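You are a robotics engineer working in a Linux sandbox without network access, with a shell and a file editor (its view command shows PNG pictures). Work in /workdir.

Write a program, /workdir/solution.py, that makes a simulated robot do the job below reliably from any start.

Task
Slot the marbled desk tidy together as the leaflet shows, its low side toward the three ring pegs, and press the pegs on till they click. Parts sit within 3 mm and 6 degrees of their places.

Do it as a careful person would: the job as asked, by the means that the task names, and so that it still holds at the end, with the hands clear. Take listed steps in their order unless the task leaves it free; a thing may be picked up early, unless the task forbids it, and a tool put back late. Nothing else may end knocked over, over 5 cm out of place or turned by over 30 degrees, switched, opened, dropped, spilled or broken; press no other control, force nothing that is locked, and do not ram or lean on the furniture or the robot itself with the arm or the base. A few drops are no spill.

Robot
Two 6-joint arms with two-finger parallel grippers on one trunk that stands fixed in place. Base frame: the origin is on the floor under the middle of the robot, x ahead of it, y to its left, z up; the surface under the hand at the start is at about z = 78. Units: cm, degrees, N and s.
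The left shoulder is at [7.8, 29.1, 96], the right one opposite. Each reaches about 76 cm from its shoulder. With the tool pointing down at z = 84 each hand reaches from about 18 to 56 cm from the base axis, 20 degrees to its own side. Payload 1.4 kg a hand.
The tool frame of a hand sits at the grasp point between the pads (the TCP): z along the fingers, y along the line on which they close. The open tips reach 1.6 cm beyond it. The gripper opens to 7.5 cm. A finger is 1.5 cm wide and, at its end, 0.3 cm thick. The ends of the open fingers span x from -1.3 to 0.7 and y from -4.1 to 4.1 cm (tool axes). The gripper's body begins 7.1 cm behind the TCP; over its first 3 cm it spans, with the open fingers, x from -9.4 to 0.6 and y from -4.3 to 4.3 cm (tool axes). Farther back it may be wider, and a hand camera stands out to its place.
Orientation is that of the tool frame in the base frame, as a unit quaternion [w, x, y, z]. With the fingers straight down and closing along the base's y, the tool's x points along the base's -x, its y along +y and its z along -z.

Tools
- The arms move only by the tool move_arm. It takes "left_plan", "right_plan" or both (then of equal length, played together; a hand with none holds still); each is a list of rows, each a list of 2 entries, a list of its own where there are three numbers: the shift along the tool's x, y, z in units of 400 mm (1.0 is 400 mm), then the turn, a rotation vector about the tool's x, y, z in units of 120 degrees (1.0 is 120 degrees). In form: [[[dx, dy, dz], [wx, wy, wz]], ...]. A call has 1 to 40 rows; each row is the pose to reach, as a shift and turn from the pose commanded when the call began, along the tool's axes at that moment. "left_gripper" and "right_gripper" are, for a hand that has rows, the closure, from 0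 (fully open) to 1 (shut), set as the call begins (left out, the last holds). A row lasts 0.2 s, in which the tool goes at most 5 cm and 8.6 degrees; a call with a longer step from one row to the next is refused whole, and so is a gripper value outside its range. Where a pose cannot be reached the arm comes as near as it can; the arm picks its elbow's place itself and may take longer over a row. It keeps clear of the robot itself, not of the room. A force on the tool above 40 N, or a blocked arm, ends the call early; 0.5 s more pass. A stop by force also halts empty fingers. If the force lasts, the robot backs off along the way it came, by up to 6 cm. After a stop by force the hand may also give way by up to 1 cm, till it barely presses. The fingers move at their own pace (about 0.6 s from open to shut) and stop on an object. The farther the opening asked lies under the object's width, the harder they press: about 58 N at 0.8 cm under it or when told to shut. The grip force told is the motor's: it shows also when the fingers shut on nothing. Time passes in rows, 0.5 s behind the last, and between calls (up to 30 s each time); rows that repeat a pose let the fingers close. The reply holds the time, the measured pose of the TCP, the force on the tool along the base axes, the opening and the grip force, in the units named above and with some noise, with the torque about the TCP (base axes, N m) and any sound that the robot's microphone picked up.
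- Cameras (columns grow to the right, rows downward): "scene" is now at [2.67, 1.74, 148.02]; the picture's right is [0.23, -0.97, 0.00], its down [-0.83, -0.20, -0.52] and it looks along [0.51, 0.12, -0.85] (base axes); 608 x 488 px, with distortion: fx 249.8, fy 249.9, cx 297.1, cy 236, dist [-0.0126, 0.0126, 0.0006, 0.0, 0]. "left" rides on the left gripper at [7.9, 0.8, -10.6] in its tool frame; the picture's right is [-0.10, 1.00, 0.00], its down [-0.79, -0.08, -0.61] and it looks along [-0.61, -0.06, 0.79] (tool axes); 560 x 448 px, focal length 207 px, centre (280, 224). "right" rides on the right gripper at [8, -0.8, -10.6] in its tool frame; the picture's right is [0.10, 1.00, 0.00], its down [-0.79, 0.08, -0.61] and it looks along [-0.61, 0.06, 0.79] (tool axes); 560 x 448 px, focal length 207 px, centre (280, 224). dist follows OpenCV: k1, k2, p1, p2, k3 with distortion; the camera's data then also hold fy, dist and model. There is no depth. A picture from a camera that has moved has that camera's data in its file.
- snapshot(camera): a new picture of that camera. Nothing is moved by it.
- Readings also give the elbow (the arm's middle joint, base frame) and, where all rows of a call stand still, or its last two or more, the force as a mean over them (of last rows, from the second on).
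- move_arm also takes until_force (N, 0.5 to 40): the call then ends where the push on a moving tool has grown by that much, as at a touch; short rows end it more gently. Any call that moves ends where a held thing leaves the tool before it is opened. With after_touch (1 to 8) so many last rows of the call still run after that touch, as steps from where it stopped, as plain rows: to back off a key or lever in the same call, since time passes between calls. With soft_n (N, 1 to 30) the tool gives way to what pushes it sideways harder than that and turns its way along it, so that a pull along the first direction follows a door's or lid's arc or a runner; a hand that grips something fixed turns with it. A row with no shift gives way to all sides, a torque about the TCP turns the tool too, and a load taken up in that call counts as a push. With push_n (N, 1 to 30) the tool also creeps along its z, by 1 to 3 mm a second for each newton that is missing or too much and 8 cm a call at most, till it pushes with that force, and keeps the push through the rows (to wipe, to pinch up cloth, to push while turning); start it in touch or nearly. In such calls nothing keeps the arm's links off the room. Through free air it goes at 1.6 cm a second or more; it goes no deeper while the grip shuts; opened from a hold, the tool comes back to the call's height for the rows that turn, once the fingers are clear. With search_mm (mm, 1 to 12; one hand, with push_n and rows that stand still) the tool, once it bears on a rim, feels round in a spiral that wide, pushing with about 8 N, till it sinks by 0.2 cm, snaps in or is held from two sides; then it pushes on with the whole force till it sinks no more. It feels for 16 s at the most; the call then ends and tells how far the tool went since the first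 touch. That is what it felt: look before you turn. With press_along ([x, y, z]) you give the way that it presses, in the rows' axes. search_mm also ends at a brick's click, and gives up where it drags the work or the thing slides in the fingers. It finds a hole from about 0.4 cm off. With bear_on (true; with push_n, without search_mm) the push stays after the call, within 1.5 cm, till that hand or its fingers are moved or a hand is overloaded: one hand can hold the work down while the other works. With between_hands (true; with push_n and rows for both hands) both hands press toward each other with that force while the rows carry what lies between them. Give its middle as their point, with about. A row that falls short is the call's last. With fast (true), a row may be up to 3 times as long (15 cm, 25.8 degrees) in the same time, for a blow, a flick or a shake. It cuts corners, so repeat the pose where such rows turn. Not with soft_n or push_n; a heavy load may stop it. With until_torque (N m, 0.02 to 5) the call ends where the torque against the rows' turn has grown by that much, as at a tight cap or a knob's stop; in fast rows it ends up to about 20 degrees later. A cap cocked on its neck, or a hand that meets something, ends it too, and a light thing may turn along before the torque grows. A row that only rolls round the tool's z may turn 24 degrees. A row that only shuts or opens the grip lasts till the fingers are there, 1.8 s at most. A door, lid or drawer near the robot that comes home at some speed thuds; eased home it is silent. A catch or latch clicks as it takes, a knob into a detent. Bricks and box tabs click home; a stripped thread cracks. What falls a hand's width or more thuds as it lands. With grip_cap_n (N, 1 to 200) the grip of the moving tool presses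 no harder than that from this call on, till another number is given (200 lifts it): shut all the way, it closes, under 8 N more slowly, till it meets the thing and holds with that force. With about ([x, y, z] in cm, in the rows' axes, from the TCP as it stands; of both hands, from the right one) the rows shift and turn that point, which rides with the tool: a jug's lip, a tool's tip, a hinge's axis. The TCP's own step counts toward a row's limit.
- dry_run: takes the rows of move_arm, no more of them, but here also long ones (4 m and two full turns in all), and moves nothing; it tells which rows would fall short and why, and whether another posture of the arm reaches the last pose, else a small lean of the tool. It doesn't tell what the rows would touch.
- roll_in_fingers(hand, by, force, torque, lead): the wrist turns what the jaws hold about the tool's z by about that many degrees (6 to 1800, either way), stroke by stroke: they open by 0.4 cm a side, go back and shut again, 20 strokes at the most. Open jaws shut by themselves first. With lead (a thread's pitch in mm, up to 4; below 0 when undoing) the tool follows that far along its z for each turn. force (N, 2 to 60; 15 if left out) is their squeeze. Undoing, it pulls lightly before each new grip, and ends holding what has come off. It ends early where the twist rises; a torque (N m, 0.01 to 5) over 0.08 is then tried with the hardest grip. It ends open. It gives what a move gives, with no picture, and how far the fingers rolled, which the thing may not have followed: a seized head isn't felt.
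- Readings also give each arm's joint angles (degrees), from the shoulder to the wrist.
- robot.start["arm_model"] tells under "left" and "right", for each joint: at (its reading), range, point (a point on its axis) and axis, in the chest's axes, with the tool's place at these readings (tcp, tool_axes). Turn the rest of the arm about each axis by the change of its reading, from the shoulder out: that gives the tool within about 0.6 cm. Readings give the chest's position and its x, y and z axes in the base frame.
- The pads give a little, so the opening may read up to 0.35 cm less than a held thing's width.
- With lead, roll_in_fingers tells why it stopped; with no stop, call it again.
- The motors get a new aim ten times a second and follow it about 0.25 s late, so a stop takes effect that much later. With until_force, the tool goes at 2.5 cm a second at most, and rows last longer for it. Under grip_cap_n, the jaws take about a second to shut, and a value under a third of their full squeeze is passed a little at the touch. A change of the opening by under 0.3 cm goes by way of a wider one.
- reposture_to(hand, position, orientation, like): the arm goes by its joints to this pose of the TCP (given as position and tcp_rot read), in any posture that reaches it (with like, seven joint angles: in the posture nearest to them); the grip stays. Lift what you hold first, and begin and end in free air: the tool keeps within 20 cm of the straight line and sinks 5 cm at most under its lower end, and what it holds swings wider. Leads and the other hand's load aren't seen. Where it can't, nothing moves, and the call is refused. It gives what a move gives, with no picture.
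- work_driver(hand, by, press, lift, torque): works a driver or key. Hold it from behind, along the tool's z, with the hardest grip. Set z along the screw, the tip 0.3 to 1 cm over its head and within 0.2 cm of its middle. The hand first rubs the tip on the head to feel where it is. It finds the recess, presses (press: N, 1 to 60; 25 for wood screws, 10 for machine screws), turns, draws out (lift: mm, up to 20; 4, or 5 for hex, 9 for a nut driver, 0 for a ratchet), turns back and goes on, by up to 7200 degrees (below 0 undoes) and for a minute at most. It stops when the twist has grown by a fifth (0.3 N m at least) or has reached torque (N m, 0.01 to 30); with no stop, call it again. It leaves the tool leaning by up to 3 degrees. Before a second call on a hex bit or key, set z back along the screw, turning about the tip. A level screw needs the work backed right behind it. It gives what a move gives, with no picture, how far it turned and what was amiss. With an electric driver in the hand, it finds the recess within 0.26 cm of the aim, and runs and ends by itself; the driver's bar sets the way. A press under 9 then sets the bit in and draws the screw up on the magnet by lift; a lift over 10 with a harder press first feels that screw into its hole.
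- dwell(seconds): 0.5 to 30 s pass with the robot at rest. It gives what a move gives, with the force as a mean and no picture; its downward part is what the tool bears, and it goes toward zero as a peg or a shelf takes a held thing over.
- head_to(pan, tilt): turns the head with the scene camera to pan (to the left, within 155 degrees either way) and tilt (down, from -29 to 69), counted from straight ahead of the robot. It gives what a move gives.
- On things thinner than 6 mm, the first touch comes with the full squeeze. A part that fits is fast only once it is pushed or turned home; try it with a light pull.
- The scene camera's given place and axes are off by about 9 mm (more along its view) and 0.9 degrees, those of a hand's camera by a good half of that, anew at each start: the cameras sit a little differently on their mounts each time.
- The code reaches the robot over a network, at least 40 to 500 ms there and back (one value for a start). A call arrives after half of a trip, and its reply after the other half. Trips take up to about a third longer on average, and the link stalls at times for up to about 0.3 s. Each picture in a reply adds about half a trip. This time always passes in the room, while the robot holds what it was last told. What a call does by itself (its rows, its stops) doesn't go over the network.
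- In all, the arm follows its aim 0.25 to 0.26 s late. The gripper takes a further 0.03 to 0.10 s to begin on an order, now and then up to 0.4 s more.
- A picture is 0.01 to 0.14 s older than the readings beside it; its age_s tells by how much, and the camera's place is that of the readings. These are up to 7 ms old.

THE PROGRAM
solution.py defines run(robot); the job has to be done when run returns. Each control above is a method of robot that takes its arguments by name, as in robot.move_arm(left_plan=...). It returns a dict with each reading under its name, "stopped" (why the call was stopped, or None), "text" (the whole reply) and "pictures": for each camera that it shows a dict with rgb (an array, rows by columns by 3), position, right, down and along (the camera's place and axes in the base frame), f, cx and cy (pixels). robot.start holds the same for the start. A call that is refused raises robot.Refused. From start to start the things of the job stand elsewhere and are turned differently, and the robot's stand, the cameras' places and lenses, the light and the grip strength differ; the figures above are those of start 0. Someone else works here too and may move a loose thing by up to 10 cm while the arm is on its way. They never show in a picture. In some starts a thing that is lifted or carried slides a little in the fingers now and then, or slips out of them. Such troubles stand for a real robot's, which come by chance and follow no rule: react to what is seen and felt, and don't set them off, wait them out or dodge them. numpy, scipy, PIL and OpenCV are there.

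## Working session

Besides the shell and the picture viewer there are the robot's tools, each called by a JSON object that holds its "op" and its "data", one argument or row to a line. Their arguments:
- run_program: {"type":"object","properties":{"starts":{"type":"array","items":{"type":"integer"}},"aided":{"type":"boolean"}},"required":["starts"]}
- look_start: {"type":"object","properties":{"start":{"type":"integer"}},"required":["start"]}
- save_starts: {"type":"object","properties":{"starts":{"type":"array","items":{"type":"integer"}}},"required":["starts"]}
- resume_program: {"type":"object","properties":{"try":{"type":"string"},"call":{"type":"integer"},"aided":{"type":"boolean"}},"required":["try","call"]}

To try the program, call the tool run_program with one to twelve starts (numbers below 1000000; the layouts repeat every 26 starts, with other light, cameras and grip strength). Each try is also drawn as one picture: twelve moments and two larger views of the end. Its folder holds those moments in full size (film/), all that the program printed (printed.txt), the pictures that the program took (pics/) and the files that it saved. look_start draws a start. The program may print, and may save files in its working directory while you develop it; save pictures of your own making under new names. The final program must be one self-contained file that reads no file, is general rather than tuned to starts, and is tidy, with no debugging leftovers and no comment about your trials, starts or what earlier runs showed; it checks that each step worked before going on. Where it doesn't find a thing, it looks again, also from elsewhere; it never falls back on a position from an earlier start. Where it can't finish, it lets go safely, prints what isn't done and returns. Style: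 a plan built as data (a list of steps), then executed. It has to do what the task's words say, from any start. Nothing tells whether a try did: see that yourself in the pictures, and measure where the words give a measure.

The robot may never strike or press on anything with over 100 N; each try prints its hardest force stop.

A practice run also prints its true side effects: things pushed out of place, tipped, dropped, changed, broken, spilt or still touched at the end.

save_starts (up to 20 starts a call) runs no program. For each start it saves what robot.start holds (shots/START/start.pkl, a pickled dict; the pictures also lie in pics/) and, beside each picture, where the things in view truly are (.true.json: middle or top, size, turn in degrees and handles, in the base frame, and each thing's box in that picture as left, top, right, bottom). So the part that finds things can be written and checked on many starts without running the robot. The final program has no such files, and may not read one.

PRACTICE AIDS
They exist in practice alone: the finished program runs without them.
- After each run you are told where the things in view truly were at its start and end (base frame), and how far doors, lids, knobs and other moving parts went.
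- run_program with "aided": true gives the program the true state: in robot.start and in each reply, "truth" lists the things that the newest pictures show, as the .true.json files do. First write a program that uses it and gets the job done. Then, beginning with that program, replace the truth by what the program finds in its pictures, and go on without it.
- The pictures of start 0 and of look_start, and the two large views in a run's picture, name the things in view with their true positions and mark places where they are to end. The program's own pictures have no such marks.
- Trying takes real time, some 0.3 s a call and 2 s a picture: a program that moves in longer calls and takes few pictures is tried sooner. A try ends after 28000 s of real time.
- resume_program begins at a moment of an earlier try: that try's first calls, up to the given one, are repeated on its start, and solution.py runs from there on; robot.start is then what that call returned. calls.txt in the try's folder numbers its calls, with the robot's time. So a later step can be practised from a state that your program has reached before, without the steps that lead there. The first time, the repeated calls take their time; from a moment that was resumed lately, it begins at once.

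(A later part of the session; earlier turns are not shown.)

```bash
cd /workdir; sed -n 520,1130p solution.py
```

```text
        pixels, normal, gain = outline.in_picture(picture, frame)
        gain = np.column_stack([gain] + [gain @ adjoint(body[part][1])[:, 3] * (outline.part == part)
                                         for part in range(1, len(tipped) + 1)])
        profiles = edge_profiles(picture, outline, pixels, normal, reach)
        moved, pull = np.zeros(len(prior)), prior @ np.r_[six_of(inv(frame) @ guess), -tipped]
        for sigma in np.geomspace(reach * 0.7, max(0.6, reach * 0.25), 5):
            found, strength = edge_offsets(*profiles, gain @ moved, sigma)
            for _ in range(2):
                weight = strength * outline.weight / (1 + ((found - gain @ moved) / sigma) ** 2) ** 2
                weight /= EDGE_NOISE ** 2
                information = gain.T @ (weight[:, None] * gain)
                moved = np.linalg.solve(information + prior, gain.T @ (weight * found) + pull)
        frame, tipped = frame @ step(moved[:6]), tipped + moved[6:]
    return Fit(frame, tipped, information, (np.abs(found - gain @ moved) < 0.9) & (strength > 0.25))


def match(picture, outline, frames, blur):
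    """How well the outline agrees with the colours of the picture, for each pose in the camera."""
    total, count = np.zeros(len(frames)), np.zeros(len(frames))
    for kind in np.unique(outline.kind):
        rows = outline.kind == kind
        like = cv2.GaussianBlur(picture.likeness(KINDS[kind]), (0, 0), blur)
        gap = 0.3 * outline.across[rows]
        points = np.vstack([outline.points[rows] - gap, outline.points[rows] + gap]).astype(np.float32)
        for at in range(0, len(frames), 2000):
            some = frames[at:at + 2000].astype(np.float32)
            pixels = picture.project((some[:, :3, :3] @ points.T + some[:, :3, 3:]).transpose(0, 2, 1))
            inside, outside = np.split(read_at(like, pixels), 2, 1)
            shown = np.logical_and(*np.split(picture.shows(pixels), 2, 1))
            limit = 0.4 if KINDS[kind] == "rim" else 1.0
            total[at:at + 2000] += (np.clip(inside - outside, -limit, limit) * shown).sum(1)
            count[at:at + 2000] += shown.sum(1)
    return total / np.maximum(count, 0.6 * len(outline.points) + 1)


def hide_gripper(picture, mount, opening):
    """Marks the pixels that the hand's own fingers and body cover."""
    seen = inv(mount)
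    outlines = [np.array([(0.75, -5.6, -6.3), (0.75, 5.6, -6.3), (3, 7, -12), (3, -7, -12)])]
    for side in (-1, 1):
        rim = np.vstack([FINGER_END[:1], FINGER_FRONT, FINGER_ROOT, FINGER_REAR[::-1], FINGER_END[1:]])
        pad = np.vstack([rim[-6:], (0.75, 0, TIP), (0.75, 0, -7.1)])
        front = np.vstack([rim[1:9], (0.75, 0, -7.1), (0.75, 0, TIP)])
        outlines += [finger(points, opening, side) for points in (rim, pad, front)]
    covered = np.zeros_like(picture.free)
    for points in outlines:
        cv2.fillPoly(covered, [np.rint(picture.project(apply(seen, points))).astype(np.int32)], 1)
    lowest = int(picture.project(apply(seen, [(0.75, 0, -6.3)]))[0, 1])
    covered[lowest:, 130:430] = 1
    picture.free = 1 - cv2.dilate(covered, np.ones((5, 5), np.uint8))


def best_few(scores, sixes, count, apart):
    """The best candidates that differ by more than apart in some respect."""
    chosen, scores = [], scores.copy()
    while len(chosen) < count and scores.max() > -1:
        chosen.append(int(scores.argmax()))
        scores[(np.abs(sixes - sixes[chosen[-1]]) <= apart).all(1)] = -9
    return chosen


def calibrate_mount(picture, mount, opening):
    """The camera's pose in the tool, found from where it sees the fingers."""
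    body, guess = [(fingers_shape(opening), np.eye(4))], inv(mount)
    sixes = grid(span(1.5, 0.3), span(1.5, 0.15), span(1.5, 0.15), [0], [0], [0])
    frames = guess @ steps(sixes)
    scores = match(picture, Outline(picture, body, guess), frames, 1.0)
    fits = [fit(picture, body, guess, spread(0.6, 0.6, 0.6, 0.4, 0.4, 0.4), reaches=(5, 3, 2), start=frames[i])
            for i in best_few(scores, sixes, 3, 0.35)]
    return max(fits, key=lambda f: f.count)


def search(picture, body, guess, covariance, others=()):
    """Like fit, but first tries out all the poses that the covariance allows, a few pixels apart."""
    outline = Outline(picture, body, guess, others, spacing=10)
    starts = [guess]
    if len(outline.points) >= 10:
        root = np.linalg.cholesky(covariance[:6, :6])
        pixels = [picture.project(apply(guess @ step(0.01 * six), outline.points)).ravel()
                  for six in (np.zeros(6), *root.T)]
        _, sizes, ways = np.linalg.svd((np.array(pixels[1:]) - pixels[0]).T * 100, full_matrices=False)
        sizes /= np.sqrt(len(outline.points))
        pitch = 3.0
        while np.prod(1 + 2 * np.rint(2.6 * sizes / pitch)) > 40000:
            pitch *= 1.1
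        shifts = grid(*(span(2.6 * size, pitch) for size in sizes))
        shifts = shifts[np.linalg.norm(shifts / sizes, axis=1) < 3.3]
        if len(shifts) > 1:
            frames = guess @ steps(shifts / sizes @ ways @ root.T)
            scores = match(picture, outline, frames, pitch / 2)
            starts = [frames[i] for i in best_few(scores, shifts, 3, 2.2 * pitch)]
    fits = [fit(picture, body, guess, covariance, others, (7, 4, 2.5, 2), start) for start in starts]
    return max(fits, key=lambda f: f.score)


# ---------------------------------------------------------------- the arms

class Trouble(Exception):
    """A step did not go as planned."""


def hand(position, heading=0.0, tilt=0.0):
    """A tool pose: fingers down and closing across the heading, then tilted to point along it."""
    return pose(position, turn((0, 0, heading)) @ turn((0, -tilt, 0)) @ np.diag([-1.0, 1.0, -1.0]))


def straight(corners, pace):
    """Poses on straight lines from the first corner on, at most pace cm or three times as many degrees apart."""
    poses = []
    for start, end in zip(corners, corners[1:]):
        way = six_of(inv(start) @ end)
        count = int(np.ceil(max(np.linalg.norm(way[:3]) / pace, np.linalg.norm(way[3:]) / (3 * pace), 0.1)))
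        poses += [start @ step(way * (i + 1) / count) for i in range(count)]
    return poses


def row_of(six):
    return [(six[:3] / 40).tolist(), (six[3:] / 120).tolist()]


# What makes a tool lie elsewhere than it is read, and how large each part may be.
JOINT_ZERO, SAG, STAND, WRIST, LOCAL = slice(0, 6), slice(6, 9), slice(9, 15), slice(15, 21), slice(21, 27)
LOCAL_SIZES = np.array([0.12, 0.12, 0.12, 0.25, 0.25, 0.25])
ERROR_SIZES = np.r_[0.7, 0.7, 0.7, 3.5, 3.5, 3.5, [0.25] * 3, [1.2] * 3, [0.5] * 3, [0.2] * 3, [0.7] * 3, LOCAL_SIZES]
STRAIGHTEST_ELBOW = 27.0                      # a straighter arm droops more than it reads
FULL_OPENING = 7.5


class Arm:
    """Moves one hand. Its poses are true ones: the readings, corrected by the estimated errors."""

    def __init__(self, robot, side, errors):
        self.robot, self.side, self.errors = robot, side, errors
        start, model = robot.start, robot.start["arm_model"][side]
        chest = pose(start["chest position"], np.array(start["chest axes"], float).T)
        self.used = np.linalg.norm(model["axis"], axis=1) > 0.5
        self.zero, self.limits = np.array(model["at"])[self.used], np.array(model["range"])[self.used]
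        self.limits[2, 0] = STRAIGHTEST_ELBOW
        self.axes = unit(np.array(model["axis"])[self.used] @ chest[:3, :3].T)
        self.points = apply(chest, model["point"])[self.used]
        self.tool_at_zero = chest @ pose(model["tcp"], Rotation.from_matrix(np.array(model["tool_axes"]).T).as_matrix())
        self.heard = ""
        self.read(start)
        self.told_mount = inv(self.reading) @ Picture(start["pictures"][side]).camera
        self.mount, self.looked_from = self.told_mount, self.reading

    def read(self, reply):
        w, x, y, z = reply[self.side + "_tcp_rot"]
        self.joints = np.array(reply[self.side + "_joint angles"], float)[self.used]
        self.take_reading(pose(reply[self.side + "_position"], Rotation.from_quat((x, y, z, w)).as_matrix()))
        self.force = np.array(reply[self.side + "_force"], float)
        self.opening, self.squeeze = reply[self.side + "_opening"], reply[self.side + "_finger_force"]

    def take_reading(self, reading):
        self.reading = reading
        self.joints = self.solve(reading, self.joints, self.as_read)[0]

    def as_read(self, joints):
        """The tool's pose by the robot's own model, and its steps (in its own axes) per degree of each joint."""
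        frame, axes, points = np.eye(4), np.empty((6, 3)), np.empty((6, 3))
        for i, angle in enumerate(joints - self.zero):
            axes[i], points[i] = frame[:3, :3] @ self.axes[i], apply(frame, self.points[i])
            rotation = turn(self.axes[i] * angle)
            frame = frame @ pose(self.points[i] - rotation @ self.points[i], rotation)
        frame = frame @ self.tool_at_zero
        rates = np.c_[np.cross(axes, frame[:3, 3] - points) * RAD @ frame[:3, :3], axes @ frame[:3, :3]]
        return frame, rates.T, points

    def truly(self, joints):
        """The tool's true pose, its steps per degree of each joint, and per unit of each error."""
        frame, rates, points = self.as_read(joints)
        masses = np.array([points[1:3].mean(0), points[2:4].mean(0), points[4], (points[5] + frame[:3, 3]) / 2])
        axis = frame[:3, :3] @ rates[3:, 1]
        loads = np.array([np.cross(masses[i:] - points[i + 1], (0, 0, -0.09)).sum(0) @ axis for i in range(3)])
        bent = joints + self.errors[JOINT_ZERO]
        bent[1:4] += self.errors[SAG] * loads
        frame, rates, _ = self.as_read(bent)
        foot = pose(self.points[0])
        stand = foot @ step(self.errors[STAND])
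        frame = stand @ inv(foot) @ frame @ step(self.errors[WRIST] + self.errors[LOCAL])
        by_errors = np.hstack([rates, rates[:, 1:4] * loads, adjoint(inv(frame) @ stand), np.eye(6), np.eye(6)])
        return frame, rates, by_errors

    @property
    def tool(self):
        return self.truly(self.joints)[0]

    def bearing(self, point):
        return np.arctan2(*(np.asarray(point)[:2] - self.points[0, :2])[::-1]) / RAD

    def solve(self, target, joints=None, model=None):
        """The joint angles for a pose, and by how many degrees they keep clear of their limits."""
        if joints is None:
            bearing = self.bearing(target[:3, 3])
            heading = np.arctan2(-target[0, 1], target[1, 1]) / RAD
            joints = np.array([-bearing, 30, 90, 55, 90, wrap(heading - bearing)])
        for _ in range(20):
            frame, rates, _ = (model or self.truly)(joints)
            miss = six_of(inv(frame) @ target)
            if np.abs(miss).max() < 0.003:
                return joints, min((joints - self.limits[:, 0]).min(), (self.limits[:, 1] - joints).min())
            change = np.linalg.solve(rates.T @ rates + 1e-4 * np.eye(6), rates.T @ miss)
            joints = joints + change * min(1, 25 / np.abs(change).max())
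        return joints, -99.0

    def room(self, *targets):
        """The least clearance from the joint limits at these poses, in degrees; below 0 if one is out of reach."""
        least = np.inf
        for target in targets:
            least = min(least, self.solve(target)[1])
            if least < 0:
                break
        return least

    def meets_robot(self, *targets):
        """Whether the arm would meet the robot's body or the other arm at one of these poses."""
        rows = [row_of(six_of(inv(self.reading) @ self.as_read(self.solve(target)[0])[0])) for target in targets]
        return "would meet" in self.robot.dry_run(**{self.side + "_plan": rows})["text"]

    def send(self, path, opening=None, **options):
        """Runs through a path of joint angles, a row for each."""
        readings = [self.as_read(joints)[0] for joints in path]
        if opening is not None:
            options[self.side + "_gripper"] = float(np.clip(1 - opening / FULL_OPENING, 0, 1))
        origin = self.reading
        while readings:
            sixes = [six_of(inv(origin) @ reading) for reading in readings[:40]]
            count = next((i for i, six in enumerate(sixes) if np.linalg.norm(six[3:]) > 110), len(sixes))
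            rows = [row_of(six) for six in sixes[:count]]
            reply = self.robot.move_arm(**{self.side + "_plan": rows}, **options)
            self.read(reply)
            self.heard += str(reply.get("heard", ""))
            if reply["stopped"]:
                raise Trouble(f"the {self.side} arm was stopped ({reply['stopped']})")
            if "out of reach" in reply["text"] and np.abs(rows).max() > 1e-3:
                raise Trouble(f"the {self.side} arm fell short")
            origin, readings = readings[count - 1], readings[count:]

    def trace(self, poses, **options):
        """Runs through the poses, a row for each."""
        path = [self.joints]
        for target in poses:
            joints, room = self.solve(target, path[-1])
            if room < -2:
                raise Trouble(f"the {self.side} arm cannot reach far enough")
            path.append(joints)
        self.send(path[1:], **options)

    def line(self, *targets, pace=2.0, **options):
        self.trace(straight((self.tool, *targets), pace), **options)

    def swing(self, target, **options):
        """Goes to the pose by the joints, with a soft start and end."""
        joints, room = self.solve(target)
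        if room < 0:
            raise Trouble(f"the {self.side} arm cannot reach far enough")
        rates = np.array([self.as_read(self.joints + part * (joints - self.joints))[1] @ (joints - self.joints)
                          for part in np.linspace(0, 1, 7)])
        count = max(np.linalg.norm(rates[:, :3], axis=1).max() / 2.6, np.linalg.norm(rates[:, 3:], axis=1).max() / 4.8)
        parts = (1 - np.cos(np.linspace(0, np.pi, int(count) + 3)[1:])) / 2
        self.send([self.joints + part * (joints - self.joints) for part in parts], **options)

    def settle(self, target, within=(0.1, 0.1, 0.1), tries=5):
        """Goes to the pose, and nudges the hand till it rests that near to it along the tool's axes."""
        for _ in range(tries):
            miss = six_of(inv(self.tool) @ target)
            if (np.abs(miss) < np.r_[within, 0.4, 0.4, 0.4]).all() or self.force[2] > 15:
                break
            self.line(target, pace=1.0)

    def grip(self, opening, **options):
        self.send([self.joints] * 2, opening, **options)


# ---------------------------------------------------------------- where things are

TABLE = 78.0
# How the kit comes in its rack, from the left: each panel's colour and turn.
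PACKED = (("teal", 0), ("blue", 0), ("teal", 0), ("pink", 0), ("teal", 180), ("yellow", 0), ("teal", 0))
# How far off a thing's pose may be: three shifts and three turns, in its own axes.
SPOTTED = spread(3, 3, 0, 0, 0, 10)
GUESSED = spread(0.5, 0.5, 0.05, 0.2, 0.2, 3)
NUDGED = spread(0.25, 0.25, 0.02, 0.1, 0.1, 1.0)
< truncated lines 284-310 >
...f isinstance(self.on, Arm) else self.on.frame) @ self.place


class World:
    """A Kalman filter over the errors of the arms and of the head's camera, and the places of the things."""

    def __init__(self, robot):
        self.robot = robot
        self.rack, self.base = Thing("rack", rack_shape()), Thing("base", base_shape(GROOVE_Y, STUD_X))
        self.panels = [Thing(colour + " panel", panel_shape(colour), colour) for colour, _ in PACKED]
        self.pegs = [Thing(colour + " peg", peg_shape(colour), colour) for colour in ("orange", "purple", "orange")]
        self.things = [self.rack, self.base] + self.panels + self.pegs
        sizes = np.r_[ERROR_SIZES, ERROR_SIZES, 0.8, 0.8, 1.2, 0.8, 0.8, 0.8]
        self.errors, count = np.zeros(len(sizes)), len(ERROR_SIZES)
        self.covariance = spread(*sizes, *np.zeros(6 * len(self.things)))
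        self.index = {"left": np.arange(count), "right": count + np.arange(count), "scene": 2 * count + np.arange(6)}
        self.whites = {camera: [] for camera in self.index}
        self.arms = {"left": Arm(robot, "left", self.errors[:count]),
                     "right": Arm(robot, "right", self.errors[count:2 * count])}
        for number, thing in enumerate(self.things):
            thing.index = len(sizes) + 6 * number + np.arange(6)
        for panel, (_, yaw), y in zip(self.panels, PACKED, RACK_Y):
            self.put(panel, self.rack, flat(0, y, 0, yaw), SLOTTED)

    def parts_on(self, thing):
        return [part for part in self.things if part.on is thing]

    def loose_on(self, thing):
        """The long panels on the base, which may tip in their grooves till a cross panel locks them."""
        parts = self.parts_on(thing)
        return parts if thing is self.base and all(part.colour in GROOVE_Y for part in parts) else []

    def body(self, thing):
        return [(thing.shape, np.eye(4))] + [(part.shape, part.place) for part in self.parts_on(thing)]

    def loosen(self, thing, by=NUDGED):
        self.covariance[np.ix_(thing.index, thing.index)] += by

    def bend(self, arm):
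        """Allows for an arm that gives way, more than it reads, to what it touches."""
        local = self.index[arm.side][LOCAL]
        self.covariance[local, local] += (2 * LOCAL_SIZES) ** 2

    def put(self, thing, on, place, doubt):
        """Starts afresh with a thing."""
        thing.on, thing.place = on, place
        self.covariance[thing.index] = self.covariance[:, thing.index] = 0
        self.loosen(thing, doubt)

    def picture(self, camera, data=None):
        """Takes a picture. The part of an arm's error that follows no rule fades as the hand moves on."""
        picture = Picture(data or self.robot.snapshot(camera=camera)["pictures"][camera], self.whites[camera])
        picture.name, picture.told, arm = camera, picture.camera, self.arms.get(camera)
        if arm:
            arm.take_reading(picture.told @ inv(arm.told_mount))
            hide_gripper(picture, arm.mount, arm.opening)
            moved, arm.looked_from = six_of(inv(arm.looked_from) @ arm.reading), arm.reading
            kept = 0.9 * np.exp(-np.linalg.norm(moved / (12, 12, 12, 30, 30, 30)))
            local = self.index[camera][LOCAL]
            self.errors[local] *= kept
            self.covariance[local] *= kept
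            self.covariance[:, local] *= kept
            self.covariance[local, local] += (1 - kept ** 2) * LOCAL_SIZES ** 2
        self.camera(picture)
        return picture

    def rates(self, thing):
        """The steps of a thing or a tool, in its own axes, per unit of each part of the filter's state."""
        rates = np.zeros((6, len(self.covariance)))
        if isinstance(thing, Arm):
            rates[:, self.index[thing.side]] = thing.truly(thing.joints)[2]
        elif thing is not None:
            rates = adjoint(inv(thing.place)) @ self.rates(thing.on)
            rates[:, thing.index] = np.eye(6)
        return rates

    def camera(self, picture):
        """Brings the camera's pose in a fresh picture up to date, and returns its rates."""
        arm = self.arms.get(picture.name)
        if arm:
            picture.camera = arm.tool @ arm.mount
            return adjoint(inv(arm.mount)) @ self.rates(arm)
        picture.camera = picture.told @ step(self.errors[self.index["scene"]])
        return np.eye(len(self.covariance))[self.index["scene"]]

    def expect(self, picture, thing):
        """A thing's pose in the camera, and the rates and the covariance of it and of the leans of its loose parts."""
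        by_camera = self.camera(picture)
        frame = inv(picture.camera) @ thing.frame
        by_leans = np.eye(len(self.covariance))[[part.index[3] for part in self.loose_on(thing)]]
        rates = np.vstack([self.rates(thing) - adjoint(inv(frame)) @ by_camera, by_leans])
        eye = inv(frame)[:3, 3]
        depth = np.r_[unit(eye) * 0.04 * np.clip(np.linalg.norm(eye) - 25, 0, 20), 0, 0, 0]     # seen poorly from afar
        doubt = rates @ self.covariance @ rates.T
        doubt[:6, :6] += FIT_FLOOR + np.outer(depth, depth)
        return frame, rates, doubt

    def others(self, picture, thing):
        """The parts that may hide the thing, with their poses in the camera."""
        seen = inv(picture.camera)
        things = [other for other in self.things if other.known and thing not in (other, other.on)]
        arms = [arm for arm in self.arms.values() if arm.side != picture.name]
        return ([(other.shape, seen @ other.frame) for other in things]
                + [(gripper_shape(arm.opening), seen @ arm.tool) for arm in arms])

    def measure(self, picture, thing):
        """Fits a thing near its expected place; changes nothing."""
        guess, _, doubt = self.expect(picture, thing)
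        return search(picture, self.body(thing), guess, doubt, self.others(picture, thing))

    def accept(self, picture, thing, found):
        done = np.zeros(len(self.covariance))
        for _ in range(3):
            guess, rates, doubt = self.expect(picture, thing)
            gain = self.covariance @ rates.T @ np.linalg.inv(doubt)
            change = gain @ np.r_[six_of(inv(guess) @ found.frame) + rates[:6] @ done, found.tipped] - done
            self.errors += change[:len(self.errors)]
            for each in self.things:
                if each.place is not None:
                    each.place = each.place @ step(change[each.index])
            done += change
        self.covariance -= gain @ (doubt - np.linalg.inv(found.information + np.linalg.inv(doubt))) @ gain.T
        self.covariance = (self.covariance + self.covariance.T) / 2
        self.camera(picture)

    def see(self, picture, thing, share=0.5, count=40, moved=0.0):
        """Measures a thing that may have moved by so much; tells whether it was there."""
        saved = self.covariance.copy()
        self.loosen(thing, moved)
        found = self.measure(picture, thing)
        guess, _, doubt = self.expect(picture, thing)
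        surprise = six_of(inv(guess) @ found.frame)
        if thing.on is None and surprise @ np.linalg.solve(doubt[:6, :6], surprise) > 12:
            self.loosen(thing, own_axes(thing.place, GUESSED))
            found = self.measure(picture, thing)
        seen = found.share >= share and found.count >= count
        if seen:
            self.accept(picture, thing, found)
        else:
            self.covariance = saved
        return seen

    def reconsider(self, picture, thing, places):
        """Moves a part to one of these places on its stand, if it fits the picture clearly better there."""
        places, scores = [thing.place] + places, []
        for thing.place in places:
            scores.append(self.measure(picture, thing).score)
        scores[0] = 1.5 * scores[0] + 10
        thing.place = places[np.argmax(scores)]

    def trials(self, picture, thing, places, doubt):
        """Fits a loose thing at each of these places, with a doubt in the base's axes; changes nothing."""
        saved, fits = (thing.on, thing.place, self.covariance.copy()), []
        for place in places:
            self.put(thing, None, place, own_axes(place, doubt))
            fits.append(self.measure(picture, thing))
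        thing.on, thing.place, self.covariance = saved
        return fits

    def choose(self, picture, thing, places, doubt, share, count):
        """Tells whether a loose thing is at one of these places, and notes it."""
        tries = list(zip(self.trials(picture, thing, places, doubt), places))
        found, place = max(tries, key=lambda t: t[0].score)
        if found.share < share or found.count < count:
            return False
        self.put(thing, None, place, own_axes(place, doubt + SPOTTED))
        self.accept(picture, thing, found)
        return True

    def sweep(self, picture, thing, height, middle, reach, yaws, share):
        """Tries the rack or the base all over a piece of the table, at these yaws; tells whether it is there."""
        self.camera(picture)
        seen, scores, sixes = inv(picture.camera), [], []
        xs, ys = middle[0] + span(reach[0], 0.75), middle[1] + span(reach[1], 0.75)
        blur = 1.2 if picture.name == "scene" else 2.0
        for some in np.array_split(yaws, max(1, len(yaws) // 6)):
            typical = seen @ flat(*middle, TABLE + height, np.mean(some))
            spacing = picture.f[0] * 2.5 / max(typical[2, 3], 15)
            outline = Outline(picture, self.body(thing), typical, spacing=spacing, clip=False)
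            sixes.append(grid(xs, ys, [TABLE + height], [0], [0], some))
            scores.append(match(picture, outline, seen @ steps(sixes[-1]), blur))
        sixes = np.vstack(sixes)
        best = best_few(np.concatenate(scores), sixes, 6, (2, 2, 1, 1, 1, 12))
        return self.choose(picture, thing, steps(sixes[best]), GUESSED, share, 60)

    def clearance(self, tool, opening, *spared):
        """How far a hand with that pose keeps from the table and from all known things but the spared ones."""
        points = apply(tool, hand_points(opening))
        least = points[:, 2].min() - TABLE
        for thing in self.things:
            if thing.known and thing not in spared and not isinstance(thing.on, Arm):
                planes = np.array(thing.shape.blocks)
                outside = apply(inv(thing.frame), points) @ planes[..., :3].reshape(-1, 3).T - planes[..., 3].ravel()
                least = min(least, outside.reshape(len(points), -1, 6).max(2).min() - 0.3 * (thing in self.pegs))
        return least


# ---------------------------------------------------------------- looking and getting about

TRAVEL = 92.0                                 # an empty hand passes over all panels at this height
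WATCH = 101.0                                 # the height of a camera that watches the other hand
APART = (12.5, 16.0, 20.0)                    # its hand keeps that far from the other one; the best view first
ROOM = 6.0                                    # degrees that a planned pose keeps from the joints' limits


def groove_seat(colour):
    return flat(0, GROOVE_Y[colour], -GROOVE_DEPTH, 180)


def lifted(frame, by):
    return shift(z=by) @ frame


def tilt_on(part):
    """The tilt of the hand when the part that it holds is upright."""
    return np.arctan2(-part.place[0, 2], -part.place[2, 2]) / RAD


def first(options, trouble):
    """The first of the options; it is a trouble if there is none."""
    for option in options:
        return option
    raise Trouble(trouble)


class Bench:
    """What all steps share: finding things, and moving the hands between them."""

    def __init__(self, robot):
        self.robot, self.world = robot, World(robot)
        self.left, self.right = self.world.arms["left"], self.world.arms["right"]
        self.rack, self.base = self.world.rack, self.world.base
        self.watcher, self.setbacks = None, 0
        for arm in (self.left, self.right):
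            arm.mount = inv(calibrate_mount(Picture(robot.start["pictures"][arm.side]), arm.mount, arm.opening).frame)

    def home(self):
        """Where the base is worked on: left of the rack, clear of the leaflet."""
        middle = apply(self.rack.frame, (-1, 33.5, 0))
        return np.array([max(middle[0], 41.0), middle[1]])

    def varied(self, options):
        """The options in another order, if the step in hand keeps going wrong."""
        skipped = self.setbacks - self.setbacks % 2
        return options[skipped:] + options[:skipped]

    def other(self, arm):
        return self.right if arm is self.left else self.left

    def held(self, arm):
        return next(iter(self.world.parts_on(arm)), None)

    def above(self, arm, tool, height=TRAVEL):
        """A pose of that height from which the arm can come straight to the given one, or None."""
        rise = max(0, height - tool[2, 3])
        back, inward = -tool[:3, 2] * (1, 1, 0) / -tool[2, 2], unit((arm.points[0] - tool[:3, 3]) * (1, 1, 0))
        shifts = [back * min(rise, 9)] + [inward * by for by in (0, 4, 8, 12, 16)]
        return next((high for by in shifts if arm.room(high := pose(by + (0, 0, rise)) @ tool) > ROOM), None)

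    def rise(self, arm):
        if arm.tool[2, 3] < TRAVEL - 1:
            high = self.above(arm, arm.tool)
            arm.line(arm.tool @ shift(z=-6) if high is None else high)

    def travel(self, arm, target, **options):
        """Takes an empty hand up and over to above the pose."""
        high = self.above(arm, target)
        if high is None:
            raise Trouble(f"the {arm.side} arm cannot get above its work")
        watcher, self.watcher = self.watcher, None
        if watcher is self.other(arm):
            self.park(watcher)
        self.rise(arm)
        arm.swing(high, **options)

    def park(self, arm, aside=(0, 0)):
        if arm is self.right:
            x, y = 30, -38
        else:
            x, y = (29, self.home()[1] - 3) if self.rack.known else (30, 14)
        poses = (hand((x + aside[0], y + aside[1], z), 0, tilt) for z, tilt in ((99, 0), (99, 8), (97, 12), (94, 20)))
        target = first((tool for tool in poses if arm.room(tool) > ROOM + 1), f"the {arm.side} arm cannot be parked")
        if np.abs(six_of(inv(arm.tool) @ target)).max() > 4:
            self.travel(arm, target)

    def find_rack(self):
        world = self.world
        for aside in ((0, 0), (-6, 3), (-8, -6)):
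            self.park(self.right, aside)
            if aside[0]:
                self.park(self.left, aside)
            picture = world.picture("scene")
            if world.sweep(picture, self.rack, BOARD_HEIGHT, (45, -8), (18, 28), span(20, 4), 0.45):
                return
        raise Trouble("the rack is not to be seen")

    def find_base(self):
        world = self.world
        for aside in (None, (0, 0), (-4, -12), (4, -6)):
            if aside:
                self.park(self.left, aside)
            picture = world.picture("left")
```

```bash
cd /workdir; grep -v -E "^[0-9]+ [0-9.]+ s (move_arm|snapshot|dry_run)$" runs/041_start225/calls.txt | head; ls runs/041_start225/pics | head -5; ls runs/041_start225/pics | wc -l; cat runs/041_start225/pics/$(ls runs/041_start225/pics | grep json | sed -n 10p) | head -40; sed -n 1130,1500p solution.py
```

```text
000_left.json
000_left.png
000_right.json
000_right.png
000_scene.json
500
{"position": [41.52, 16.18, 88.38], "right": [0.4787, 0.8776, 0.0257], "down": [0.4704, -0.2811, 0.8364], "along": [0.7413, -0.3883, -0.5475], "f": 206.9, "cx": 280.0, "cy": 224.0, "age_s": 0.127}            picture = world.picture("left")
            world.see(picture, self.rack, 0.45)
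            if world.sweep(picture, self.base, BASE_HEIGHT, self.home() + (3, 2), (17, 17), np.arange(0, 360, 5), 0.58):
                return
        raise Trouble("the base is not to be seen")

    def survey(self):
        """Makes sure of where the rack and the base are."""
        for thing, find in ((self.rack, self.find_rack), (self.base, self.find_base)):
            if not thing.known:
                find()

    def mind_leans(self, picture):
        """Any jolt may tip the loose panels in their grooves, a little or all the way."""
        for panel in self.world.loose_on(self.base):
            seat = groove_seat(panel.colour)
            now = turn_of(inv(seat) @ panel.place)[0]
            self.world.loosen(panel, TIPPED)
            places = [seat @ spin(x=lean) for lean in (-LEAN, 0, LEAN) if abs(lean - now) > LEAN / 2]
            self.world.reconsider(picture, panel, places)

    def mind_move(self, picture):
        """Someone may have moved the base: if it fits poorly, a place nearby that fits clearly better is taken."""
        world, frame = self.world, self.base.frame
        share = world.measure(picture, self.base).share
        if share < (0.58 if world.parts_on(self.base) and not self.setbacks else 0.78):
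            yaws = yaw_of(frame) + span(25, 5)
            world.sweep(picture, self.base, BASE_HEIGHT, frame[:2, 3], (10, 10), yaws, max(share + 0.18, 0.58))

    def look(self, arm, thing):
        """Measures the rack or the base in a new picture."""
        for _ in range(2):
            picture = self.world.picture(arm.side)
            if thing is self.base:
                self.mind_move(picture)
                self.mind_leans(picture)
            if self.world.see(picture, thing, 0.38, 25) or self.world.see(picture, thing, 0.45, 25, GUESSED):
                return picture
        thing.place = None
        raise Trouble(f"the {thing.name} is not where it was")

    def watch(self, arm, frame, apart=APART[0]):
        """Sets an idle hand's camera before the face of a panel that has this pose."""
        aim, views = frame[:3, 3], []
        for aside, distance, tilt in grid(span(45, 15), (29, 32, 35, 39, 44), (45, 35)):
            tool = hand((0, 0, 0), arm.bearing(aim) + aside, tilt)
            way = unit(tool[:3, 2] * (1, 1, 0))
            eye = np.array([*(aim - distance * way)[:2], WATCH])
            tool = pose(eye - tool[:3, :3] @ arm.mount[:3, 3]) @ tool
            crowding = max(0, apart - abs((tool[:3, 3] - aim) @ frame[:3, 1]))
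            if eye[0] > 17 and np.linalg.norm(eye[:2] - arm.points[0, :2]) > 16:
                views.append((min(abs(way @ frame[:3, 1]), 0.85) / (distance + abs(aside) / 30 + 2 * crowding), tool))
        view = first((tool for _, tool in sorted(views, key=lambda view: -view[0]) if arm.room(tool) > ROOM),
                     f"the {arm.side} camera cannot get a view")
        self.watcher = arm
        if np.abs(six_of(inv(arm.tool) @ view)).max() > 5:
            self.rise(arm)
            arm.swing(view, opening=FULL_OPENING)

    def close(self, arm, width, asked=0.0):
        """Closes the fingers, and makes sure that they hold something of that width."""
        arm.grip(asked)
        if not width - 0.35 < arm.opening < width + 0.15:
            arm.grip(asked)
        if not width - 0.35 < arm.opening < width + 0.15:
            raise Trouble(f"the {arm.side} hand closed to {arm.opening} cm, not on what it was meant to hold")

    def withdraw(self, arm):
        """Brings a hand up from wherever it is."""
        if arm.tool[2, 3] < TRAVEL - 1:
            highs = (lifted(arm.tool, 4.5), lifted(arm.tool, 3), arm.tool @ shift(z=-4.5), lifted(arm.tool, 1.5))
            arm.line(next((high for high in highs if arm.room(high) > 0), arm.tool), pace=0.7)
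            self.rise(arm)

    def recover(self):
        """Brings the hands up, after a step has gone wrong; a hand keeps its part if it still has it."""
        for arm in (self.left, self.right):
            part = self.held(arm)
            if part:
                arm.grip(0)
                if arm.opening < (0.2 if part in self.world.panels else 1.3):
                    part.lost_at, part.on, part.place = part.frame, None, None
            elif arm.squeeze > 5 and arm.opening > 0.2:
                arm.grip(arm.opening + 0.6)
            self.withdraw(arm)


# ---------------------------------------------------------------- the base and the panels

CLEAR = (92.0, 90.7, 89.3)                    # heights of a carried panel's lower edge; the safest first
PANEL_OPENING, LEAN_OPENING = 2.2, 3.6
DIP = 4.0                                     # a panel enters a groove or the rack with its far corner first
LAND = 4.2 - SLOT                             # between two grooves
TILTS = (25, 30, 35, 40, 45)
EASY, TIGHT = (2.5 * ROOM, 1.5 * ROOM), (ROOM, ROOM / 2)
GRASPED = spread(0.15, 0.05, 0.1, 0.4, 0.5, 0.4)
SET_DOWN = spread(0.15, 0.03, 0.2, 4, 1.5, 0.2)
SHELVED = spread(0.6, 0.03, 0.1, 2, 0.7, 0.3)
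LET_DOWN = spread(0.25, 0.03, 1.0, 2, 2.5, 0.2)
FALLEN = spread(1.5, 0.03, 0.2, 2, 2, 0.3)


def holds_of(panel, flipped):
    """Ways to hold a panel by its upper edge, the handiest first; flipped, the fingers point to its -x."""
    way, heading = (-1, 180) if flipped else (1, 0)
    if panel.colour == "teal":
        x = 2.05 if flipped else -2.35
        return [hand((x, 0, HEIGHT["teal"] + x * CROSS_SLOPE - 1.2), heading, tilt) for tilt in TILTS]
    return [hand((way * x, 0, HEIGHT[panel.colour] - 0.9), heading, tilt) for x in (0.2, -2.0) for tilt in TILTS]


def usable(tilt):
    """Whether a hand with that tilt keeps clear of what it sets a panel on."""
    return -5 < tilt < 54


def half_of(panel):
    return CROSS_HALF if panel.colour == "teal" else LONG_HALF


def slide_of(panel):
    """How far a held panel may have moved between the pads, in its own axes."""
    about = adjoint(shift(*inv(panel.place)[:3, 3]))
    return about @ spread(0.7, 0.01, 0.7, 0.05, 6, 0.05) @ about.T


def on_corner(panel, pitch):
    """A panel's pose, counted from its level one, when it is tipped by so much over a lower corner."""
    corner = shift(np.sign(pitch) * half_of(panel))
    return corner @ spin(y=pitch) @ inv(corner)


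class Panels(Bench):
    def long_panel(self, colour):
        return next(panel for panel in self.world.panels if panel.colour == colour)

    def flipped(self, panel):
        """Whether a panel's +x points toward the robot."""
        return panel.frame[:2, 0] @ (panel.frame[:2, 3] - self.left.points[0, :2]) < 0

    def away(self, panel):
        """The sign of a panel's x at its far end."""
        return -1 if self.flipped(panel) else 1

    def mark_base(self):
        """Leaves those grooves and studs out of the base's shape that parts cover."""
        taken = [peg.place[0, 3] for peg in self.world.pegs if peg.on is self.base]
        self.base.shape = base_shape([colour for colour in GROOVE_Y if self.long_panel(colour).on is not self.base],
                                     [x for x in STUD_X if all(abs(x - other) > 1 for other in taken)])

    def sits(self, panel, seat):
        """Whether a panel stands all the way down in that seat; if so, the seat tells its pose best."""
        if panel.on is not self.base:
            return False
        x, y, z, lean, pitch, yaw = six_of(inv(seat) @ panel.place)
        highest_end = z + abs(pitch) * RAD * half_of(panel)
        if max(abs(x), abs(y), abs(yaw) / 4) > 0.35 or not -0.6 < highest_end < 0.38:
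            return False
        play = LEAN * (panel in self.world.loose_on(self.base))
        self.world.put(panel, self.base, seat @ spin(x=np.clip(lean, -play, play)), SEATED)
        return True

    def leaning(self, by):
        """The loose panels that lean by more than that."""
        return [panel for panel in self.world.loose_on(self.base) if panel.place[2, 2] < np.cos(by * RAD)]

    def survey_panel(self, panel, doubt):
        """Brings both cameras to a panel that stands on the rack or the base, and measures it."""
        if self.watcher is not self.right or panel.on is self.rack:
            arm, point = self.left, panel.frame[:2, 3]
            inward = unit(arm.points[0, :2] - point)
            views = (hand((*(point + by * inward), 98), arm.bearing(point), 25) for by in range(0, 40, 4))
            view = first((view for view in views if arm.room(view) > ROOM), "the left camera cannot get a view")
            self.travel(arm, view)
            self.watch(self.right, panel.frame)
        self.inspect(panel, doubt)

    def find_panel(self, panel, seat):
        """A panel that has slipped out may have fallen into its seat, or into the rack's slot below it."""
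        places = [(self.base, seat)] + [(self.rack, flat(0, y, 0, yaw)) for y, yaw in grid(RACK_Y, (0, 180))]
        stand, place = min(places, key=lambda way: np.linalg.norm(six_of(inv(way[0].frame @ way[1]) @ panel.lost_at)))
        self.world.put(panel, stand, place, SLOTTED)
        with suppress(Trouble):
            self.survey_panel(panel, FALLEN)
            if max(self.world.measure(self.world.picture(side), panel).share for side in self.world.arms) > 0.65:
                self.mark_base()
                return self.park(self.right)
        panel.on = panel.place = None
        raise Trouble(f"the {panel.name} is lost")

    def done(self, panel, seat):
        """Whether an earlier attempt has left a panel in its seat; one that leans there is set upright."""
        self.survey()
        self.put_away(self.right)
        if not panel.known:
            self.find_panel(panel, seat)
        if panel.on is self.base:
            self.survey_panel(panel, SET_DOWN)
            for _ in range(3):
                if self.sits(panel, seat) and panel in self.leaning(2.7):
                    self.straighten(panel, seat)
        return self.sits(panel, seat)

    def straighten(self, panel, seat):
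        """Brings a leaning panel upright between fingers that do not quite close."""
        arm = self.left
        self.put_away(arm)
        hold = self.hold_for(arm, panel, [self.base.frame @ seat])
        if hold is None:
            raise Trouble(f"the {panel.name} is out of reach")
        self.reach_round(arm, self.base, seat @ hold, LEAN_OPENING)
        self.watch(self.right, panel.frame)
        self.let_go(arm, panel, self.base, seat)

    def base_way(self, turned):
        """The base's poses as it is slid to its working place and turned there by so many degrees."""
        start = self.base.frame
        there = pose((*self.home(), start[2, 3]), start[:3, :3])
        return [start] + [there @ spin(z=part * turned) for part in (0, 0.25, 0.5, 0.75, 1)]

    def turn_due(self, facing):
        """How far the base has to turn for its high side to point that many degrees left of the arm's own direction."""
        return wrap(self.left.bearing(self.home()) + facing - 90 - yaw_of(self.base.frame))

    def astray(self, facing, distance, angle):
        return abs(self.turn_due(facing)) > angle or np.linalg.norm(self.base.frame[:2, 3] - self.home()) > distance

    def base_holds(self):
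        """Ways to hold the base: by its middle panel, or else with the fingertips in two grooves."""
        yellow = self.long_panel("yellow")
        if yellow.on is self.base:
            holds = [yellow.place @ hand((0, 0, HEIGHT["yellow"] - depth), heading, tilt) @ shift(x=0.2)
                     for depth, tilt, heading in grid([0.6, 0.1], [10, 20, 30], [0, 180])]
            return [hold for hold in holds if self.world.clearance(self.base.frame @ hold, PANEL_OPENING, yellow) > 0.2]
        lands = [-0.9] if self.world.parts_on(self.base) else [-0.9, 3.3]
        return [hand((0, y, -0.5), heading, tilt) @ shift(z=-TIP)
                for tilt, y, heading in grid([0, 15, 30], lands, [0, 180])]

    def can_turn(self, turned, hold):
        way = straight([frame @ hold for frame in self.base_way(turned)], 8)
        return abs(turned) < 200 and self.left.room(lifted(self.base.frame @ hold, 3), *way) > ROOM

    def turn_base(self, facing):
        """Slides the base to its working place and turns it there."""
        arm, world, yellow = self.left, self.world, self.long_panel("yellow")
        holds = self.varied(self.base_holds())
        for _ in range(5):
            if not self.astray(facing, 3, 8):
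                return
            due = self.turn_due(facing)
            ways = product((due, due - 360 * np.sign(due), due / 2, 0), holds)
            turned, hold = first((way for way in ways if self.can_turn(*way)), "the base is out of reach")
            self.park(self.right)
            if yellow.on is self.base:
                self.close_on(arm, yellow, inv(yellow.place) @ hold)
            else:
                self.grip_base(hold)
            world.loosen(self.base)
            self.look(arm, self.base)
            held = inv(self.base.frame) @ arm.tool
            try:
                arm.trace([frame @ held for frame in straight(self.base_way(turned), 1.2)])
            finally:
                now = arm.tool @ inv(held)
                world.put(self.base, None, flat(*now[:2, 3], TABLE + BASE_HEIGHT, yaw_of(now)), GUESSED)
            arm.grip(PANEL_OPENING if yellow.on is self.base else LAND + 0.3)
            arm.line(lifted(arm.tool, 3))
            self.look(arm, self.base)
        raise Trouble("the base does not follow the hand")

    def grip_base(self, hold):
        """Sets the fingertips into two grooves and closes them on the land between."""
        arm, aim = self.left, 0.0
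        over = lambda height: lifted(self.base.frame @ hold @ shift(y=aim), height)
        self.travel(arm, over(3), opening=LAND + 0.3)
        for height in (3, 1.2):
            self.look(arm, self.base)
            arm.line(over(height))
        self.look(arm, self.base)
        for _ in range(6):
            arm.settle(over(0.75), (0.3, 0.08, 0.2), 2)
            arm.line(over(0), pace=0.2)
            self.touched(arm, self.base)
            self.look(arm, self.base)
            miss = six_of(inv(self.base.frame @ hold) @ arm.tool)
            if miss[2] > -0.25:
                return self.close(arm, LAND, LAND - 0.6)
            aim = np.clip(aim - 0.6 * miss[1], -0.2, 0.2)
            arm.line(lifted(arm.tool, 1.7), pace=0.5)
            self.touched(arm, self.base)
            self.look(arm, self.base)
        raise Trouble("the fingertips do not go into the grooves")

    def reach_round(self, arm, stand, place, opening):
        """Brings the open fingers down on both sides of a panel, to that place on the rack or the base."""
        self.travel(arm, stand.frame @ place, opening=opening)
        for back, pace in ((3.5, 2.0), (0, 1.0)):
            self.look(arm, stand)
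            arm.line(stand.frame @ place @ shift(z=-back), pace=pace)
        self.look(arm, stand)
        arm.settle(stand.frame @ place, (0.15, 0.06, 0.15))

    def close_on(self, arm, panel, hold):
        self.reach_round(arm, panel.on, panel.place @ hold, PANEL_OPENING)
        self.close(arm, THICK)

    def way_out(self, arm, frame, hold, room=1.0):
        """The tool's poses from a panel's place to above all panels, or None."""
        tool = frame @ hold
        back, rises = -unit(tool[:3, 2] * (1, 1, 0)), np.maximum(np.array(CLEAR) - frame[2, 3], 0)
        low = [tool, lifted(tool, min(rises[-1], 2.8))]
        if arm.room(*low) <= room:
            return None
        highs = [pose(back * by + (0, 0, rise)) @ tool for rise in rises for by in (0, 3, 6, 9, 12)]
        rooms = (max(room, 1.5 * ROOM), room)
        return next((low + [high] for least in rooms for high in highs if arm.room(high) > least), None)

    def lift(self, arm, panel, hold):
        """The tool's poses that bring a panel, within its own plane, from where it is to above all others."""
        way = self.way_out(arm, panel.frame, hold, -1)
        if not way:
            raise Trouble(f"the {panel.name} cannot be lifted clear")
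        return way[1:]

    def withdraw(self, arm):
        panel = self.held(arm)
        if panel not in self.world.panels:
            super().withdraw(arm)
        elif panel.frame[2, 3] < CLEAR[-1] - 0.5:
            arm.line(*self.lift(arm, panel, inv(panel.place)), pace=0.7)

    def hold_for(self, arm, panel, frames, rooms=EASY + TIGHT):
        """A hold with which the arm reaches a panel at all of these poses and above them, or None."""
        return next((hold for room in rooms for hold in self.varied(holds_of(panel, self.flipped(panel)))
                     if all(self.way_out(arm, frame, hold, room) for frame in frames)), None)

    def pick(self, arm, panel, hold):
        self.park(self.other(arm))
        self.close_on(arm, panel, hold)
        self.world.loosen(panel.on)
        self.look(arm, panel.on)
        held = inv(panel.frame) @ arm.tool
        hold = hand(held[:3, 3] * (1, 0, 1), 180 * self.flipped(panel), np.arcsin(-held[2, 0]) / RAD)
        free, high = self.lift(arm, panel, hold)
        self.world.put(panel, arm, inv(hold), GRASPED)
        self.mark_base()
        arm.line(free, pace=1.0)
        arm.line(high)

    def gauge(self, arm, panel, stand):
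        """Measures a held panel against the rack or the base: face on from the other hand, edge on from its own.

        Tells whether its face was seen.
        """
        world = self.world
        near, side = self.look(arm, stand), self.look(self.other(arm), stand)
        if arm.opening < 0.2:
            raise Trouble(f"the {panel.name} has slipped out")
        seen = world.see(side, panel, 0.55, 20, slide_of(panel))
        world.see(near, panel, 0.3, 20)
        return seen

    def has_slid(self, arm, panel, stand):
        """Like gauge, for a panel that is partly hidden: takes a new measure only if that fits clearly better."""
        self.look(arm, stand)
        side = self.look(self.other(arm), stand)
        share = self.world.measure(side, panel).share
        return share < 0.8 and self.world.see(side, panel, max(share + 0.15, 0.6), 12, slide_of(panel))

    def touched(self, arm, stand):
        """Allows for what a touch may have done."""
```

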